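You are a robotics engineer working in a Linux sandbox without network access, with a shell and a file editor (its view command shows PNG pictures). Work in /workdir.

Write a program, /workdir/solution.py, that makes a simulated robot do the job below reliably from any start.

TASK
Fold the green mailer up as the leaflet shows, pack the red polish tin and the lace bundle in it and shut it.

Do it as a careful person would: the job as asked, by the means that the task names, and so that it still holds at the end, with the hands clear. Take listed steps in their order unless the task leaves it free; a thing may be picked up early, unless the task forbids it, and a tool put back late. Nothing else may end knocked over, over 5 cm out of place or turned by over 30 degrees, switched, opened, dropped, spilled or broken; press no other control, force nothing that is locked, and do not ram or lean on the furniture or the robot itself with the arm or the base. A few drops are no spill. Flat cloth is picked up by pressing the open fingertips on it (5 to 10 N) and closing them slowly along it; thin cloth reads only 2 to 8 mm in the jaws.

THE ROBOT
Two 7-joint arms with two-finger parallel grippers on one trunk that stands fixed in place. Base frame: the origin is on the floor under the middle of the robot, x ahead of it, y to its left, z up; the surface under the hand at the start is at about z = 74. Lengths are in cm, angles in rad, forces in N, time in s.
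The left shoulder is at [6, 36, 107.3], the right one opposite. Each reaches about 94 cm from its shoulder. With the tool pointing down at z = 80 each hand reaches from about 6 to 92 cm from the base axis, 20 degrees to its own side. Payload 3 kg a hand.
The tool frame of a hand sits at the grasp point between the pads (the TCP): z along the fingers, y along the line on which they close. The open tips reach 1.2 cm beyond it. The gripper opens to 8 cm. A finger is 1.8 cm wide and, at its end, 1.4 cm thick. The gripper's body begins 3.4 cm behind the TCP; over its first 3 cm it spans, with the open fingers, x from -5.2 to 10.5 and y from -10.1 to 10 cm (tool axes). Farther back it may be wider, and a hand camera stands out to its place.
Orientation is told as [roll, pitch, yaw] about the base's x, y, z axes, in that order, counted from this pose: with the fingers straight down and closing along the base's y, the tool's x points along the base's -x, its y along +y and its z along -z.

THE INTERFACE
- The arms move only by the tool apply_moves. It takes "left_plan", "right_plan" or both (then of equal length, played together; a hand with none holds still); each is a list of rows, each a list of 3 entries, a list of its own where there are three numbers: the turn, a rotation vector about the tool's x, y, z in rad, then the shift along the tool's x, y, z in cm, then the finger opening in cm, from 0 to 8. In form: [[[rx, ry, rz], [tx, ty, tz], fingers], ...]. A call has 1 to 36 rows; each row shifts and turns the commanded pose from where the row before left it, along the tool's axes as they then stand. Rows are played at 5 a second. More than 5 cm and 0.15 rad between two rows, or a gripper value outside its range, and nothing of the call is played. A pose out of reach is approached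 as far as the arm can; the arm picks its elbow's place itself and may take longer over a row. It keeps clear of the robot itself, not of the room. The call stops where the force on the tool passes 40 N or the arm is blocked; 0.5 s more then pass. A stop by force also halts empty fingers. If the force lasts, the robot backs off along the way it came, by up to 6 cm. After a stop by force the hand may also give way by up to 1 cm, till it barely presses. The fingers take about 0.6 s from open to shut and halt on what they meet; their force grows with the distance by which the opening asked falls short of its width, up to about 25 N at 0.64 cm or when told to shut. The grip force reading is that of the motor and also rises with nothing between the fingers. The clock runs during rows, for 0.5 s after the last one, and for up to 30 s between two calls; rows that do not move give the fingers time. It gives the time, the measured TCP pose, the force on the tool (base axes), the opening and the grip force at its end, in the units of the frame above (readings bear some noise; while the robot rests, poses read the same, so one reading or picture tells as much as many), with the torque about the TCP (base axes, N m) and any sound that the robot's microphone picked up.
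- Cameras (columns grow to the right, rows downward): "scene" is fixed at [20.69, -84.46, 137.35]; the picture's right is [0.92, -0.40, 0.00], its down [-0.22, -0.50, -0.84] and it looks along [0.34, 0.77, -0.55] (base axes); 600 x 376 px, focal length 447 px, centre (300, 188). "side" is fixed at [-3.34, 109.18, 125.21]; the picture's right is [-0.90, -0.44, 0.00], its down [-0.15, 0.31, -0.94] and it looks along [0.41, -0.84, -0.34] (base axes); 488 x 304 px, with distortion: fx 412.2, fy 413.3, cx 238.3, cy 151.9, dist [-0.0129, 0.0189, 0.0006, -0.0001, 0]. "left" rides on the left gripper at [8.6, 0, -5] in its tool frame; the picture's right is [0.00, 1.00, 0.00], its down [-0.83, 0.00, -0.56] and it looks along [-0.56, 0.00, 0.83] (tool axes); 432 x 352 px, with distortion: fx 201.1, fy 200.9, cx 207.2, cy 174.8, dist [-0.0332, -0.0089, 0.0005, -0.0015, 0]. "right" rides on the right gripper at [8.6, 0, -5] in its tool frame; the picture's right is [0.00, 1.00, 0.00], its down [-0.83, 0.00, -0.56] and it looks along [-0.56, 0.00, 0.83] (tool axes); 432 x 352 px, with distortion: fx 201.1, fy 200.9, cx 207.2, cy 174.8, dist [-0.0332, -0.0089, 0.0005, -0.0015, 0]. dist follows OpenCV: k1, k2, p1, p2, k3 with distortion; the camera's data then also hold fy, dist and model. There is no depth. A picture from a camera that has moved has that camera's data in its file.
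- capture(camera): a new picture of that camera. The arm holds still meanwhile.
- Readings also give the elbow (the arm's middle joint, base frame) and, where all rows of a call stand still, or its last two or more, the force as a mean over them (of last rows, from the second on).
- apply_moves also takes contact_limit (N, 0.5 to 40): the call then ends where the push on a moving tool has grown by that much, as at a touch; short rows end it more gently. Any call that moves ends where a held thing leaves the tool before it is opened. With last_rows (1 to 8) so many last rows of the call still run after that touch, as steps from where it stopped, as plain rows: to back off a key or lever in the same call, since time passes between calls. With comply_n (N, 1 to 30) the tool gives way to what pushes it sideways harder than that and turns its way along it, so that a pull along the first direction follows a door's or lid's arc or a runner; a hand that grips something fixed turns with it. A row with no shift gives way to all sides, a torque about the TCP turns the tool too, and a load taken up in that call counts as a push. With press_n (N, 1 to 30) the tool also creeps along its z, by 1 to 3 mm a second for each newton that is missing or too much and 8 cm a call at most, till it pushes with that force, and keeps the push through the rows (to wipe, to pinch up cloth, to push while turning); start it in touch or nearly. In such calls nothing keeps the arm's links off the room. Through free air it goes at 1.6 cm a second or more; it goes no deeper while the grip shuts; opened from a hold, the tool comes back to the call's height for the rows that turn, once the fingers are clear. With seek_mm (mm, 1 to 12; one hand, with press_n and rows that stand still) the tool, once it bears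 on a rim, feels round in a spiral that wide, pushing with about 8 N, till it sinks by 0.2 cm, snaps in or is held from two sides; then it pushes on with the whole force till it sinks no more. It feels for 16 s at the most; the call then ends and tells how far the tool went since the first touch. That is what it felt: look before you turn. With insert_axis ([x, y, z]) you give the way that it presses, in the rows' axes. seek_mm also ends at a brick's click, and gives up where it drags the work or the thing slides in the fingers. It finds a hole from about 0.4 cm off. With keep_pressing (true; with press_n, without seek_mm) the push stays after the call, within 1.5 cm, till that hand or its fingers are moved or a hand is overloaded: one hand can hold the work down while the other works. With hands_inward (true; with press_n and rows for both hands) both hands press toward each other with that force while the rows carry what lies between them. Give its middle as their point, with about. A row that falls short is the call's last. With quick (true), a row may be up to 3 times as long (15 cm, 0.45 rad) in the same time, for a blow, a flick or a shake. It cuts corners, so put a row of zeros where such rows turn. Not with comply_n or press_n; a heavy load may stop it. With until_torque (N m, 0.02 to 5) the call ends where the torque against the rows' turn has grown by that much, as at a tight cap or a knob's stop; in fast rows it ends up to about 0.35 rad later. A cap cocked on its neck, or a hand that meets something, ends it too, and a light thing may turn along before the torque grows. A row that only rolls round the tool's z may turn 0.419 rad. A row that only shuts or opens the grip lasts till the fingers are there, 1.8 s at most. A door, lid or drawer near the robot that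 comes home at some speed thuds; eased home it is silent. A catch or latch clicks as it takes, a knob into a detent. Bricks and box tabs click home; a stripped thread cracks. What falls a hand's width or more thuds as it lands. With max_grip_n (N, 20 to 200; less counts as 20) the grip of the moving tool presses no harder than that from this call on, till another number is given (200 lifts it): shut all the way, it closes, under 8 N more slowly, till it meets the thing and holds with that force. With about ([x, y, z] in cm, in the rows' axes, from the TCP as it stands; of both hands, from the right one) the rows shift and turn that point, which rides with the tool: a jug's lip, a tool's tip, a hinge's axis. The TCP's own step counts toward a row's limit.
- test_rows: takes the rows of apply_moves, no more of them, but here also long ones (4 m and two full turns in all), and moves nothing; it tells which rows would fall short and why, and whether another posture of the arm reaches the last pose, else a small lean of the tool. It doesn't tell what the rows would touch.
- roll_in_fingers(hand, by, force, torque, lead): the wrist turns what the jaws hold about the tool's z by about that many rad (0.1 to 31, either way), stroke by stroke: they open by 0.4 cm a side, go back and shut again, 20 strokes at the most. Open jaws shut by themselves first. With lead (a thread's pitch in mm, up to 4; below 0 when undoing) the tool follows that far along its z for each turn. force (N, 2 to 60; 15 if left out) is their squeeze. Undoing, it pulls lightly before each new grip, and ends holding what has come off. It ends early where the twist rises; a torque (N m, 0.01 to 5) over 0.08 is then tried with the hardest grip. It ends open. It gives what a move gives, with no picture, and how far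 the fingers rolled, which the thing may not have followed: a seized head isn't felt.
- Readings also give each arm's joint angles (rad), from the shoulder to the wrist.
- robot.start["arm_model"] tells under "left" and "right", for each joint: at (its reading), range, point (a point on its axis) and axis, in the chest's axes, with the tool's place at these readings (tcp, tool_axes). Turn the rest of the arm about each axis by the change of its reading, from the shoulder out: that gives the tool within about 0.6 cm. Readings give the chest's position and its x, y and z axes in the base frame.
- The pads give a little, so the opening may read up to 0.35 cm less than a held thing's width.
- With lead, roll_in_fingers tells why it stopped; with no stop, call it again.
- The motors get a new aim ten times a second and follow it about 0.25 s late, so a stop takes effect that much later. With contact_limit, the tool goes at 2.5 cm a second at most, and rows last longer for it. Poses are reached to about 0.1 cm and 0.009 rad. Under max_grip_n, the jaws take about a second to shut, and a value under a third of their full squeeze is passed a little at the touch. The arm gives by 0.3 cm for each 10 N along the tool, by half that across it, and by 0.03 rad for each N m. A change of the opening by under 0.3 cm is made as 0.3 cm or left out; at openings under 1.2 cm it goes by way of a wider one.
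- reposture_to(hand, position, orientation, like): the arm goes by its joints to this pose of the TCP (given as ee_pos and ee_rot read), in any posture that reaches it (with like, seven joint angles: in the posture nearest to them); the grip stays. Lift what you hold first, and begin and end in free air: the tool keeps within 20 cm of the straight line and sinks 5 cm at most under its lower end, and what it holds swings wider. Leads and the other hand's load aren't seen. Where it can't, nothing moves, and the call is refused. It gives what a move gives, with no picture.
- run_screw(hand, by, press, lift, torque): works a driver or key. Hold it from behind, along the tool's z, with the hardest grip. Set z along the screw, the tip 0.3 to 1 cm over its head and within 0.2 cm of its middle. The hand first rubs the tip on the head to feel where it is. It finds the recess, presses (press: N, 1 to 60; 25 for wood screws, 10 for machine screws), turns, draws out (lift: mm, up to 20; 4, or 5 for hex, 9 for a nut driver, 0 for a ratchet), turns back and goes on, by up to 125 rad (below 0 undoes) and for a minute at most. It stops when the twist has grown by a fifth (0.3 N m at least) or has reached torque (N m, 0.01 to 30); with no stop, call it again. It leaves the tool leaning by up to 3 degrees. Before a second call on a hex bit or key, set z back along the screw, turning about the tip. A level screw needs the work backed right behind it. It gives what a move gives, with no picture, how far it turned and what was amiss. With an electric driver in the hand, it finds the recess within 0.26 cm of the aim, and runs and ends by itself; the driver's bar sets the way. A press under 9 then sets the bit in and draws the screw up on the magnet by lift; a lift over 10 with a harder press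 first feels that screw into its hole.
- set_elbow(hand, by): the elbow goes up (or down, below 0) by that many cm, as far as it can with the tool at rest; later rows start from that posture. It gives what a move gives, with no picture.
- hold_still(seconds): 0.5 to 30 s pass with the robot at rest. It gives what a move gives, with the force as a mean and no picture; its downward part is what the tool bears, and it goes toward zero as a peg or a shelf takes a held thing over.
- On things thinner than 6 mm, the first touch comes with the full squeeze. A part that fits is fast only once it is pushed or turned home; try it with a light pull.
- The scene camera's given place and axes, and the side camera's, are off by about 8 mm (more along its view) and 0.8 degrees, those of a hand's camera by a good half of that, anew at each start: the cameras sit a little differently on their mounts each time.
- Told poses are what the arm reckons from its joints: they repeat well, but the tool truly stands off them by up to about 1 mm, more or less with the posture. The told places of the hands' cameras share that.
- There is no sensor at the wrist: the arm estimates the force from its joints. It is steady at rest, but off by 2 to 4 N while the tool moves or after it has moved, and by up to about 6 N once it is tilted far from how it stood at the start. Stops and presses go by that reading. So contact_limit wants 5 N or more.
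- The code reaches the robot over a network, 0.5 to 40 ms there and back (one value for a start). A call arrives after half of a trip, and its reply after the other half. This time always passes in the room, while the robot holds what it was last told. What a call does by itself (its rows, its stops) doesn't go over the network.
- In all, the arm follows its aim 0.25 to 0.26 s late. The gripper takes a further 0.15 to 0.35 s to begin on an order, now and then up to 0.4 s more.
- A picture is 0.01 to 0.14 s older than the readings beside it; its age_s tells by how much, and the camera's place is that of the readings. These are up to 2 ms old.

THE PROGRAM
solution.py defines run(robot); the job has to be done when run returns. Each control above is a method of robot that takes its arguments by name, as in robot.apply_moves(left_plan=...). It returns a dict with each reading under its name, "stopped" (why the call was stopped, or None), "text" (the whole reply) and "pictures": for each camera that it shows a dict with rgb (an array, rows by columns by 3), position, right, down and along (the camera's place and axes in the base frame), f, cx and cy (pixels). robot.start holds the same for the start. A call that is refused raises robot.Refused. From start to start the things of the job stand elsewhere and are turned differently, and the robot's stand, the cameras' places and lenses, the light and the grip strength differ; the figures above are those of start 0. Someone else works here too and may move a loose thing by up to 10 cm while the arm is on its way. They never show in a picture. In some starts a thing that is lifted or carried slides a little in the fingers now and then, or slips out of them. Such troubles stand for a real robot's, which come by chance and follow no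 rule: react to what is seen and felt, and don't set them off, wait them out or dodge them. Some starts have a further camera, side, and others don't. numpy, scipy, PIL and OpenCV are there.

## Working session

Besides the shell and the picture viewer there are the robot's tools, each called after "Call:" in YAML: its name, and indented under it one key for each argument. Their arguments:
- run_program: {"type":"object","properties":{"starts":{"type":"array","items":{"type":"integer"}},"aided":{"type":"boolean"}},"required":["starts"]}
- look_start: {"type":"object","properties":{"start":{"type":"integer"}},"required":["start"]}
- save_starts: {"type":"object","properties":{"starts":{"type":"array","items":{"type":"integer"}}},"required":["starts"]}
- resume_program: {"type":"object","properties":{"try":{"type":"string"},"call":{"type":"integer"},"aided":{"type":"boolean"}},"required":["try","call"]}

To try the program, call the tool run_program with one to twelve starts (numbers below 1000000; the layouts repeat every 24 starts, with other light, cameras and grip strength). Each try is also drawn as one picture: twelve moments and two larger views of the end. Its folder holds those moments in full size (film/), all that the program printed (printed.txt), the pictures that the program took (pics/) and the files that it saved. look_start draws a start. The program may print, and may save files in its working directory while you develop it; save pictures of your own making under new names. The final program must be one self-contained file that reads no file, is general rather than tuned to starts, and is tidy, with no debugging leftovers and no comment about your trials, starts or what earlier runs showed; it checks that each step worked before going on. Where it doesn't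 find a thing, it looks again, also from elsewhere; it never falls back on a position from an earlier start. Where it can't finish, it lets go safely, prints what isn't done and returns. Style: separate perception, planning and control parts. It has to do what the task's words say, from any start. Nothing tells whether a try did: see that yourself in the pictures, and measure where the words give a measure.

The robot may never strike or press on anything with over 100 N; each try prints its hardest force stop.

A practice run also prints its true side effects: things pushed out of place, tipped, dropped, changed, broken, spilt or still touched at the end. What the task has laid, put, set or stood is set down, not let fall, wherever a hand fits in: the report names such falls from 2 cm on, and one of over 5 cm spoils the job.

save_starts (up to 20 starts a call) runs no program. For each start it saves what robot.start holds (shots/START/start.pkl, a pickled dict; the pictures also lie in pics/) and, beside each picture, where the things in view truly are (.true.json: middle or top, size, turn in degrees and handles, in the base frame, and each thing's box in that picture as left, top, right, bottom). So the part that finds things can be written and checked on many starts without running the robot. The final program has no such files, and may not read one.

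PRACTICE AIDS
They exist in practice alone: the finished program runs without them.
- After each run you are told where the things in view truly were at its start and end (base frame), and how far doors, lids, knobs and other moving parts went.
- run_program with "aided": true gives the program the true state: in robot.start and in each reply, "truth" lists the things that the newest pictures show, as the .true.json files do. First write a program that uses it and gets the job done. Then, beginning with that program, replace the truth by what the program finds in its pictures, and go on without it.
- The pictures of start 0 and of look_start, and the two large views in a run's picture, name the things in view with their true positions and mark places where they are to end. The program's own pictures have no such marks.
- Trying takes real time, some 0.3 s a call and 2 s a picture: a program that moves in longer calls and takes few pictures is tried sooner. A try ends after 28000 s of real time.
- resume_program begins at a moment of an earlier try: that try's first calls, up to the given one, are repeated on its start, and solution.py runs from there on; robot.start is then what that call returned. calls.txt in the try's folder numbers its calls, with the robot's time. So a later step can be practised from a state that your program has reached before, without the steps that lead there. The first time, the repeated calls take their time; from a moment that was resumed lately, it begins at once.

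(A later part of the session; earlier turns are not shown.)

```bash
cd /workdir; ls; ls src dev; cat src/a_base.py; cat src/e_ctl.py
```

```text
__pycache__
dev
pics
runs
shots
solution.py
src
start0
tmp
dev:
dbg.py
geo.py
kin.py
last.sh
lay.py
lib0.py
mk.sh
mont.py
off.py
sd.py
steps.py
steps2.py
top.py
vis.py

src:
a_base.py
c_arm.py
e_ctl.py
f_fold.py
"""Fold a flat mailer blank into a box, pack a tin and a lace bundle in it and shut it.

Units are cm, N and degrees. The mailer frame has its origin on the table under the middle of
the box's base, X toward the lid, Y to the left of X and Z up.
"""
import re

import cv2
import numpy as np
from scipy.optimize import least_squares
from scipy.spatial.transform import Rotation

LEFT, RIGHT = "left", "right"
OTHER = {LEFT: RIGHT, RIGHT: LEFT}
HAND_ON = {1: LEFT, -1: RIGHT}      # the hand that works on the +Y and on the -Y side
TOOL_DOWN = np.diag([-1.0, 1.0, -1.0])
TIP = 1.2                           # the finger tips lie this far beyond the TCP
TRAVEL = 103.0                      # a hand at this height passes over everything on the table
PARK = {LEFT: (48.0, 42.0, 108.0), RIGHT: (48.0, -30.0, 110.0)}
FINGER = 1.4                        # thickness of a finger at its tip


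class Failure(Exception):
    """A step could not be done."""


# =================================================================================== geometry

def sin(deg):
    return np.sin(np.radians(deg))


def cos(deg):
    return np.cos(np.radians(deg))


def wrap(deg):
    return (deg + 180.0) % 360.0 - 180.0


def spin(axis, deg):
    """Rotation matrix about a unit axis."""
    x, y, z = axis
    k = np.array([[0.0, -z, y], [z, 0.0, -x], [-y, x, 0.0]])
    return np.eye(3) + sin(deg) * k + (1.0 - cos(deg)) * k @ k


def yaw(deg):
    return spin((0, 0, 1), deg)


def rotvec(matrix):
    return Rotation.from_matrix(matrix).as_rotvec()


def down(camera_heading):
    """Tool pointing down, with its camera toward this heading."""
    return yaw(camera_heading - 180.0) @ TOOL_DOWN


def lean(heading, deg):
    """Rotation that tips the top of the tool toward this heading."""
    return spin((-sin(heading), cos(heading), 0.0), deg)


def pad(rot, opening, heading, along=TIP):
    """Tool coordinates of a point on the pad of the finger that lies toward this heading."""
    side = np.sign(rot[:, 1] @ (cos(heading), sin(heading), 0.0))
    return np.array([0.0, side * opening / 2.0, along])


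def lowest_tip(rot, opening):
    """Height of the lowest corner of the finger tips over the point midway between them."""
    reach = opening / 2.0 + FINGER
    return -0.88 * abs(rot[2, 0]) - reach * abs(rot[2, 1])


class Pose:
    """Where a hand is to be: TCP position, tool axes and finger opening."""

    def __init__(self, position, rot, opening):
        self.p, self.rot, self.opening = np.array(position, float), rot, float(opening)

    def shifted(self, shift):
        return Pose(self.p + shift, self.rot, self.opening)

    def raised(self, height):
        return self.shifted((0.0, 0.0, height))

    def backed(self, distance):
        return self.shifted(-distance * self.rot[:, 2])

    def pitched(self, deg):
        """Turned about the closing line, so that the tool leans toward its camera."""
        return Pose(self.p, self.rot @ spin((0, 1, 0), -deg), self.opening)

    def opened(self, opening):
        return Pose(self.p, self.rot, opening)

    def toward(self, other, share):
        turn = Rotation.from_rotvec(rotvec(self.rot.T @ other.rot) * share).as_matrix()
        return Pose(self.p + (other.p - self.p) * share, self.rot @ turn, other.opening)

    def steps_to(self, other, step, turn):
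        angle = np.degrees(np.linalg.norm(rotvec(self.rot.T @ other.rot)))
        return int(max(1, np.ceil(max(np.linalg.norm(other.p - self.p) / step, angle / turn) - 1e-6)))


class Frame:
    """A frame that stands on the table."""

    def __init__(self, origin, heading):
        self.origin, self.heading, self.rot = np.array(origin, float), float(heading), yaw(heading)

    def world(self, points):
        return np.asarray(points, float) @ self.rot.T + self.origin

    def local(self, points):
        return (np.asarray(points, float) - self.origin) @ self.rot

    def pose(self, point, rot, opening, tool_point=(0.0, 0.0, TIP)):
        """The hand pose that puts a point of the tool on a point of this frame."""
        rot = self.rot @ rot
        return Pose(self.world(point) - rot @ np.asarray(tool_point, float), rot, opening)

    def carried(self, pose, goal):
        """A hand pose that moves along when this frame moves to the goal frame."""
        return Pose(goal.world(self.local(pose.p)), goal.rot @ self.rot.T @ pose.rot, pose.opening)

    def toward(self, other, share):
        return Frame(self.origin + (other.origin - self.origin) * share,
                     self.heading + wrap(other.heading - self.heading) * share)


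def polar(centre, radius, deg):
    """(outward, up) of a point on a panel that is folded up by deg about a crease at centre."""
    return centre[0] + radius * cos(deg), centre[1] + radius * sin(deg)


def dense(start, path, step, turn):
    poses = []
    for goal in path:
        n = start.steps_to(goal, step, turn)
        poses += [start.toward(goal, (i + 1) / n) for i in range(n)]
        start = goal
    return poses


# ============================================================================ control: hands

class Hands:
    """Moves the two hands through poses in the base frame."""

    STIFFNESS = 28.0    # N for each cm that a hand is sent into what it touches

    def __init__(self, robot):
        self.robot, self.state = robot, robot.start
        self.arm = {hand: Kinematics(robot.start, hand) for hand in OTHER}
        self.aim = {hand: self.measured(hand) for hand in OTHER}
        self.rest_force = {hand: np.zeros(3) for hand in OTHER}

    def measured(self, hand):
        rot = Rotation.from_euler("xyz", self.state[hand + "_ee_rot"]).as_matrix() @ TOOL_DOWN
        return Pose(self.state[hand + "_ee_pos"], rot, np.clip(self.opening(hand), 0.0, 8.0))

    def opening(self, hand):
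        return self.state[hand + "_opening"]

    def joints(self, hand):
        return np.array(self.state[hand + "_joint angles"])

    def force(self, hand):
        return np.array(self.state[hand + "_ft_force"]) - self.rest_force[hand]

    def tare(self, hand):
        self.rest_force[hand] = np.array(self.state[hand + "_ft_force"])

    def play(self, paths, step=3.0, turn=7.0, carrying=False, **options):
        """Plays paths (hand: poses, equally many for both). Tells why it stopped early, if it did."""
        rows = {hand: [] for hand in paths}
        last = {hand: self.aim[hand] for hand in paths}
        for goals in zip(*paths.values()):
            goals = dict(zip(paths, goals))
            n = max(last[hand].steps_to(goals[hand], step, turn) for hand in paths)
            for hand in paths:
                rows[hand] += [last[hand].toward(goals[hand], (i + 1) / n) for i in range(n)]
            last = goals
        while any(rows.values()):
            total = len(next(iter(rows.values())))
            size = -(-total // -(-total // 36))
            plans = {hand + "_plan": [self.row(hand, pose) for pose in rows[hand][:size]] for hand in paths}
            self.state = self.robot.apply_moves(**plans, **options)
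            why = self.state["stopped"] or next((key for key in self.state if "out of reach" in key), None)
            if why:
                size = min(size, int(re.search(r"row (\d+)|$", why).group(1) or size))
                for hand in paths:
                    self.aim[hand] = self.measured(hand).opened(rows[hand][size - 1].opening)
                if carrying or "held thing left" not in why:
                    return why
                for hand in paths:      # a panel that springs off the pads is no reason to stop
                    rows[hand].insert(size, rows[hand][size - 1])
            rows = {hand: poses[size:] for hand, poses in rows.items()}
        return None

    def row(self, hand, pose):
        here, self.aim[hand] = self.aim[hand], pose
        return [rotvec(here.rot.T @ pose.rot).tolist(), (here.rot.T @ (pose.p - here.p)).tolist(), pose.opening]

    def move(self, hand, path, step=3.0, turn=7.0, **options):
        """Like play for one hand, but a stop is a failure."""
        why = self.play({hand: path if isinstance(path, list) else [path]}, step, turn, **options)
        if why:
            raise Failure(f"the {hand} hand was stopped: {why}")

    def grip(self, hand, opening, **options):
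        self.move(hand, self.aim[hand].opened(opening), **options)

    def press(self, hand, newtons, travel=1.2):
        """Sends the hand down (or up) until it bears on the work with this force."""
        start = self.aim[hand].p[2]
        for _ in range(8):
            missing = newtons - self.force(hand)[2]
            room = travel - (start - self.aim[hand].p[2])
            if abs(missing) < 2.5 or room < 0.05:
                break
            self.move(hand, self.aim[hand].raised(-min(room, np.clip(missing / self.STIFFNESS, -0.6, 0.6))), 0.15)
        return self.force(hand)[2] > 0.6 * newtons

    def rise(self, hand, height):
        """Straight up to this height, as far as the arm reaches."""
        if self.aim[hand].p[2] < height - 0.5:
            self.play({hand: [self.aim[hand].raised(height - self.aim[hand].p[2])]}, 4.5)

    def park(self, hand):
        """Takes a hand up and out to its own side."""
        self.rise(hand, TRAVEL)
        here = self.aim[hand]
        self.play({hand: [Pose(PARK[hand], here.rot, here.opening)]}, 4.5)

    def fly(self, hand, path, height=TRAVEL):
        """Goes at this height to over the first pose of a path, in a posture that suits the whole path."""
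        arm = self.arm[hand]
        over = path[0].raised(max(0.0, height - path[0].p[2]))
        self.rise(hand, over.p[2])
        direct, _ = arm.follow(self.joints(hand), dense(self.aim[hand], [over] + path, 8.0, 20.0))
        if direct < 0.5:
            parked = Pose(PARK[hand], over.rot, over.opening)
            score, q = arm.posture_for([parked, over] + path)
            self.trace(hand, score, direct, q)
            if max(score, direct) < 0.0:
                raise Failure(f"the {hand} hand cannot reach its work")
            if score > direct + 0.1 or direct < 0.0:
                self.park(hand)
                angles = Rotation.from_matrix(over.rot @ TOOL_DOWN.T).as_euler("xyz")
                self.state = self.robot.reposture_to(hand=hand, position=parked.p.tolist(),
                                                     orientation=angles.tolist(), like=q.tolist())
                self.aim[hand] = self.measured(hand).opened(self.aim[hand].opening)
        self.move(hand, over, 4.5, 8.0)

    def trace(self, hand, score, direct, q): print('   fly', hand, '%.2f %.2f' % (score, direct), q)
```

```bash
cd /workdir; cat src/f_fold.py; cat dev/steps2.py; cat dev/mk.sh
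```

```text
# ======================================================================= planning: the folds

BASE_X, BASE_Y = 5.65, 9.83                  # creases round the base
WALL, ROLL, SIDE_TIP, FLAP_TIP = 6.27, 16.8, 22.8, 28.5
AXIS = 0.15                                  # height of the creases over the table


def base_hold(box, x, y, camera, tilt, opening, height=0.3):
    """Finger tips on the base of the box, the tool leaning toward its camera."""
    rot = lean(camera, tilt) @ down(camera)
    return box.pose((x, y, height - lowest_tip(rot, opening)), rot, opening)


class Crease:
    """Hand poses for a panel that folds up about a level crease, with the fingers closing across it.

    The panel lies toward heading, the crease is offset from the middle of the base, and the hand
    works at the place along (to the left of heading).
    """

    def __init__(self, box, heading, offset, along, camera):
        self.box, self.heading, self.offset, self.along, self.camera = box, heading, offset, along, camera

    def at(self, out, up, roll, opening=8.0, reach=TIP):
        """The outer pad, at reach along the finger, on a point beyond the crease."""
        rot = lean(self.heading, roll) @ down(self.camera)
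        point = yaw(self.heading) @ (self.offset + out, self.along, up)
        return self.box.pose(point, rot, opening, pad(rot, opening, self.heading, reach))

    def pad(self, radius, deg, roll, opening=8.0, reach=TIP):
        return self.at(*polar((0.0, AXIS), radius, deg), roll, opening, reach)

    def pinch(self, radius, deg, opening=0.0):
        """The fingers astride the panel, with the TCP at this radius."""
        return self.pad(radius, deg, 90.0 - deg, 0.0, 0.0).opened(opening)

    def closing(self, radius, deg):
        """From the outer pad flat on the panel to a pinch."""
        return [self.pad(radius, deg - 2.0, 90.0 - deg, opening, 0.0) for opening in (8, 6.5, 5, 3.5, 2, 1.5, 1.5)
                ] + [self.pinch(radius, deg)] * 3


def tilted(box, pose, heading, offset, deg):
    """A hand pose turned about a line on the table, so that what lies toward heading rises."""
    turn = lean(box.heading + heading, -deg)
    pivot = box.world(yaw(heading) @ (offset, 0.0, 0.0))
    return Pose(pivot + turn @ (pose.p - pivot), turn @ pose.rot, pose.opening)

LID_L=FLAP_TIP-BASE_X
def hook_path(M,s):
    C=Crease(M,0,BASE_X,2*s,-90*s); L=LID_L
    return [C.at(L+2,2.1,25,8,-.3)]+[C.pad(L-.1,t,25,8,-.3) for t in range(5,66,6)]+[C.pad(L-1.5,t,max(0,90-t)) for t in range(71,132,6)]

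def presser(M,s):
    def P(r,t,g=0):
        roll=np.clip(160-t,0,28); rot=lean(0,roll)@down(-90*s); o,z=polar((0,AXIS),r,t)
        return M.pose((BASE_X+o+.15*sin(t),1*s,z-.15*cos(t)),rot,g,pad(rot,g+2.8,180))
    return P

def take_front(H,D,s,t=None):
    M=D.look('take',('scene','left','right')); ot=HAND_ON[-s]; F=front_hold(M,s); t=t or D.a['fw']
    H.fly(ot,[F(t,4).backed(5),F(t),F(90)]); H.move(ot,F(t,4).backed(5)); H.tare(ot); H.move(ot,F(t,4),1.5); H.move(ot,[F(t,1.5)]*3+[F(t)]*4); return D.look('front held')

def back_stroke(H,D,s):
    M=D.look(); me,ot=HAND_ON[-s],HAND_ON[s]; grip=H.aim[ot]; L=LID_L
    st=hook_path(M,s)[:16]
    H.fly(me,st,95); H.move(me,st[0]); H.tare(me); H.tare(ot)
    H.move(ot,tilted(M,grip,0,-11.9,5.5),.7,2); D.look('tilted')
    H.move(me,st[1],.7); H.move(ot,grip,.4,1.5); D.look('propped')
    H.press(ot,15,2); D.look('held')
    held(H,me,ot,15,[st[2:]],1.5); D.look('stroke')
    C=Crease(M,0,BASE_X,2*s,-90*s)
    H.move(me,st[:7:-1]+[C.pad(L-.1,34,25,8,-.3),C.pad(L+2,28,25,8,-.3)],2); H.move(ot,grip); H.rise(me,98); return D.look('free')

def back_press(H,D,s,top=151):
    M=D.look('press'); me,ot=HAND_ON[-s],HAND_ON[s]; L=LID_L
    hold=base_hold(M,0,18.6*s,90*s,15,7)
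    H.fly(ot,[hold],88); H.move(ot,hold.raised(.7),1); H.tare(ot); H.move(ot,hold,.2); H.press(ot,16); M=D.look('held')
    P=presser(M,s); t0=D.a['bw']+D.a['lid']*.7-13
    H.fly(me,[P(L+2,t0),P(L,132),P(5.2,132),P(5.2,165)]); H.move(me,P(L+2,t0)); H.tare(me); H.move(me,P(L-1.3,t0)); D.look('under')
    held(H,me,ot,16,[[P(L-1.3-min(t,90)/180,t) for t in list(np.arange(t0,130,6))+[132]]],2); D.look(132)
    H.move(me,[P(r,132) for r in (17,12,8,5.2)],1.2); D.look('slid')
    for t in range(140,top+25,5):
        why=H.play({me:[P(5.2,t)]},.25); D.look(t)
        if why or D.a['bw']>=top-1: print(why); break
    H.move(me,[P(5.2,t) for t in list(range(t,132,-8))+[132]],.7); H.move(me,[P(r,132) for r in (8,12,17,L-1.8)]); H.move(me,[P(L-1.8,t) for t in range(126,72,-6)]+[P(L+3,76)]); D.look('released')
    H.move(ot,H.aim[ot].backed(8)); H.park(me); return D.look('back done')

def drag(H,D,me,G):
    M=D.look(); grip=H.aim[me]
    H.move(me,[M.carried(grip.raised(.4),M.toward(G,f)) for f in (0,.25,.5,.75,1)],1.5,4); H.move(me,H.aim[me].raised(-.4)); return D.look('dragged')

def front_hold(M,s,y=7,pitch=12):
    C=Crease(M,180,BASE_X,y*s,-90*s); return lambda t,g=0: C.pinch(4.35,t,g).pitched(pitch)

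def front_path(M,s):
    C=Crease(M,180,BASE_X,5.5*s,-90*s)
    return lambda t,b=0,g=0: tilted(M,C.pinch(4.35,t,g),180,-BASE_X,b)
def front_wall(H,D,s):
    M=D.look(); me,ot=HAND_ON[-s],HAND_ON[s]; grip=H.aim[ot]; F=front_path(M,s); T=36
    H.fly(me,[F(14,T,5).backed(6),F(14,T),F(57),F(90),F(115)],103); H.tare(me)
    H.move(ot,[tilted(M,grip,180,-BASE_X,b) for b in range(6,T+1,6)],1,3); D.look('tilted'); print(M.local(D.T['front wall']['centre']),M.local(F(0,T).p))
    H.move(me,F(14,T,5).backed(6)); H.move(me,F(14,T,5),1); H.move(me,[F(14,T,1.5)]*3+[F(14,T)]*4); D.look('caught')
    p=H.aim[ot].opened(5); H.move(ot,[p]*3+[p.backed(5),p.backed(5).shifted(M.rot@(0,8*s,6))],2); D.look('freed'); print(M.local(D.T['front wall']['pivot']))
    H.move(me,[F(14+(T-b)*1.25,b) for b in range(T-6,-1,-6)],1); D.look('lowered'); print(M.local(D.T['front wall']['pivot']))
    H.move(me,[F(t) for t in (68,76,84,90,98,106,115)]); D.look(115);  print(M.local(D.T['front wall']['pivot']))
    H.move(me,[F(t) for t in (106,98,90,82,74,66,60)]); p=F(60,0,4); H.move(me,[p,p,p,p.backed(5)]); return D.look('front done')

def back_ear_path(M,s,x=8.7):
    pts=((x,18,7.2,8,9),(x,13.2,3.8,8,9),(6,13.1,3.8,8,4),(3.6,12.6,3.8,6,0),(2.3,11,3.8,4,0),(2.0,9.5,3.8,3,0))
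    out=[]
    for x,y,z,g,r in pts:
        rot=lean(90*s,56)@yaw(0)@down(-90*s); rot=lean(180,r)@rot
        out.append(M.pose((x,s*y,z),rot,g,pad(rot,g,0)))
    return out

class Side(Crease):
    def __init__(s,M,side,x=-1,cam=180): Crease.__init__(s,M,90*side,BASE_Y,-side*x,cam)
    def face(s,d,rho,a=90):
        return polar(polar(polar(polar((0,AXIS),6.29,a),.68,a+d/2),rho,a+d),.15,a+d-90)
    def near(s,out,up,g,roll=0):
        return s.at(out+g*cos(roll),up-g*sin(roll),roll,g)
def raise_path(C):
    return [C.at(15,1.6,38),C.at(11,1.6,38)]+[C.pad(r,t,38) for r,t in ((11,14),(10.8,22),(10.6,30),(10.6,40))]+[C.pad(10.8,t,38,g) for t,g in ((50,7),(60,6),(70,5),(80,5),(90,5))]+[C.at(*C.face(d,4.4),38,5) for d in (15,30,45,60)]
def transfer_path(C):
    p=C.face(60,4.4)
    return [C.at(*p,38,g) for g in (4,3,2,1,0,0,0)]+[C.near(*C.face(d,4.),0,r) for d,r in ((68,25),(77,12),(86,0))]+[C.near(*C.face(86,4.),g,0) for g in (1.5,3,4.5,6,6.4,6.4,6.4)]
def clamp_path(C):
    out=[]
    for d,w in ((95,1.8),(105,1.8),(115,1.3),(125,.6),(135,.3),(145,.2),(155,.2),(162,.2),(168,.2),(174,.2)):
        o,z=C.face(d,4.); out.append(C.near(o,max(z,2.3),w-o))
    return out

def ears(H,D,s,top=156):
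    M=D.look('ears',('scene','left','right')); me=HAND_ON[s]; cams=('scene',me)
    P=back_ear_path(M,s); H.fly(me,P); H.tare(me); H.move(me,P[:2],2); D.look('astride',cams)
    H.move(me,P[2:],.8); D.look('ear1',cams)
    H.move(me,P[-1].backed(8).raised(2),2); D.look('free',cams)
    for e in (-1,1):
        P,Q=sweep_path(M,s,e)
        H.fly(me,P,84 if e>0 else 90); H.move(me,P[:2],1.5); D.look('behind',cams)
        H.move(me,P[2:],.8); D.look('swept',cams)
        H.move(me,Q,1.2); D.look('free',cams)
def sweep_path(M,s,e):
    rot=lean(180,33 if e>0 else 0)@down(180)
    def P(x,y):
        g=np.clip(20-2*y,0,8); return M.pose((x,s*y,3.8 if e>0 else 3.3),rot,g,pad(rot,g+FINGER,-90*s))
    way=[(2.4,15.5),(2.4,10),(2.5,7.6),(3.5,6.3)] if e>0 else [(-8.8,13.3),(-5.5,13.6),(-3.4,12.8),(-2.5,11),(-2.5,10),(-2.5,7.6),(-3.5,6.3)]
    path=[P(*w) for w in way]
    return [path[0].backed(6)]+path, [path[-2],path[-3],P(2.4*e,12),P(2.4*e,12).backed(6)]

def side(H,D,s,F,tilt=8,pivot=22.8):
    M=D.look('side'); me,ot=HAND_ON[s],HAND_ON[-s]; C=Side(M,s,-2); cams=('scene',me); grip=H.aim[ot]
    R,T,K=raise_path(C),transfer_path(C),clamp_path(C)
    H.fly(me,R+T+K,88); H.move(me,R[0]); H.tare(me)
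    H.move(ot,tilted(M,grip,90*s,-pivot,tilt),1,3); D.look('tilted')
    H.move(me,R[1],1); H.move(ot,grip,1,3); D.look('propped')
    H.move(me,R[2:6],1); D.look('hooked')
    H.move(me,R[6:11],1); D.look('upright',cams)
    H.move(me,R[11:],.7); D.look('bent',cams)
    H.move(me,T[:7],.7); D.look('closed',cams)
    H.move(me,T[7:10],.5); D.look('level',cams)
    H.move(me,T[10:],.7); D.look('astride',cams)
    for p in K: H.move(me,[p]*2,.3); snd(H,me); D.look('roll',cams)
    return C

def snd(H,me):
    print('    grip',H.state[me+'_finger_force'],[l[:150] for l in H.state['text'].split('\n') if any(w in l for w in ('sound','heard','click','thud','crack'))])

def lock(H,D,s,C,z0=3):
    me=HAND_ON[s]; cams=('scene',me); N=lambda z,g=0: C.near(-.8,z,.92).opened(g); W=lambda z: C.near(-1.8,z,2)
    def push(n):
        for i in range(12):
            if H.force(me)[2]>n or 'click' in H.state['text']: break
            why=H.play({me:[H.aim[me].raised(-np.clip((n+2-H.force(me)[2])/40,.12,.4))]},.1); snd(H,me); D.look(i,cams)
            if why: print(why); break
    H.move(me,W(2.9),.3); H.tare(me); push(24); H.move(me,W(2.5),.3); D.look('eased',cams)
    H.move(me,[N(2.55,1.5),N(2.6)]+[N(2.6)]*6,.3); snd(H,me); D.look('shut',cams); H.tare(me)
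    push(28)
    H.move(me,N(2.2),.3); H.move(me,[N(2.2,3)]*4); D.look('loose',cams); push(26); D.look('seated',cams)
    H.move(me,[H.aim[me].raised(6)],1); D.look('eased',cams)

def inner(C,r,phi,a=0,top=20,g=0):
    """pinch of the inner wall that points at phi"""
    return C.at(*polar(polar(polar((0,AXIS),6.29,a),.68,a+top),r,phi),90-phi,0,0).opened(g)
def face(d,rho,top=22):
    return polar(polar(polar((0,6.44),.68,90+top),rho,90+d),.15,d)
def span(C,near,far):
    o,z=far[0]-near[0],near[1]-far[1]; return C.at(*far,np.degrees(np.arctan2(z,o)),np.hypot(o,z))
def side2(H,D,s,tilt=8,pivot=22.8,x=-1,top=108):
    M=D.look('side'); me,ot=HAND_ON[s],HAND_ON[-s]; C=Side(M,s,x); cams=('scene',me); grip=H.aim[ot]; r=5.1
    hook=[C.at(15,1.6,38),C.at(11,1.6,38)]
    pinch=inner(C,r,55,3); tip=polar((6.9,.7),r-TIP,53)
    close=[C.at(10.2,2.5,37,6.5)]+[C.at(*tip,35,g) for g in (4.5,3,1.5,1.5)]+[pinch]*3
    fold=[inner(C,r,64,2),inner(C,r-.2,73,1)]+[inner(C,r-1,t,0,17) for t in (82,90,98,top)]
    lift=[inner(C,r-.2,p,a,t) for a,p,t in ((0,92,15),(0,80,12),(15,82,8),(30,86,6),(45,91,5),(60,97,4),(75,104,4),(87,112,4))]
    far=polar(polar((0,AXIS),6.97,87),r-.2-TIP,112); p=face(66,2.8,17)
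    bend=[C.at(*far,-22,g) for g in (1.5,3,5)]+[C.at(*face(d,rho,t),ro,5) for d,rho,t,ro in ((25,3,8,5),(48,2.8,12,22),(66,2.8,17,35))]
    n=face(73,2,19)
    T=[C.at(*p,35,g) for g in (4,3,2,1,0,0,0)]+[C.near(*face(70,2.4,18),0,20),C.near(*n,0,5)]+[C.near(*n,g,5) for g in (2,4,6,7,7,7)]+[span(C,n,f) for f in ((4.2,5.2),(2.4,5.2),(.7,5.3))]
    K=[span(C,face(d,rho,t),(w,z)) for d,rho,t,w,z in ((90,2.8,22,.4,5.3),(110,3.3,24,.3,5),(130,3.8,26,.25,4.5),(145,4.2,30,.2,3.5),(158,4.3,40,.2,2.95),(168,4.1,50,.2,2.85))]
    H.fly(me,hook+close+fold+lift+bend+T+K,88); H.move(me,hook[0]); H.tare(me)
    H.move(ot,tilted(M,grip,90*s,-pivot,tilt),1,3); H.move(me,hook[1],1); H.move(ot,grip,1,3); D.look('propped')
    H.move(me,close,1); D.look('pinched',cams)
    H.move(me,fold,1); D.look('prefold',cams)
    H.move(me,lift,1.5); D.look('lifted',cams)
    H.move(me,bend[:3],1); D.look('opened',cams); H.move(me,bend[3:],.7); D.look('bent',cams)
    H.move(me,T[:7],.7); D.look('closed',cams)
    H.move(me,T[7:9],.5); D.look('level',cams)
    H.move(me,T[9:15],.7); D.look('wide',cams)
    H.move(me,T[15:],.7); D.look('astride',cams)
    for p in K: H.move(me,[p]*2,.4); D.look('roll',cams)
    return C
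#!/bin/bash
# solution.py = src parts + debug helpers + test read from stdin
cd /workdir; cat src/*.py dev/dbg.py dev/steps.py dev/steps2.py - > solution.py; python3 -m py_compile solution.py
```

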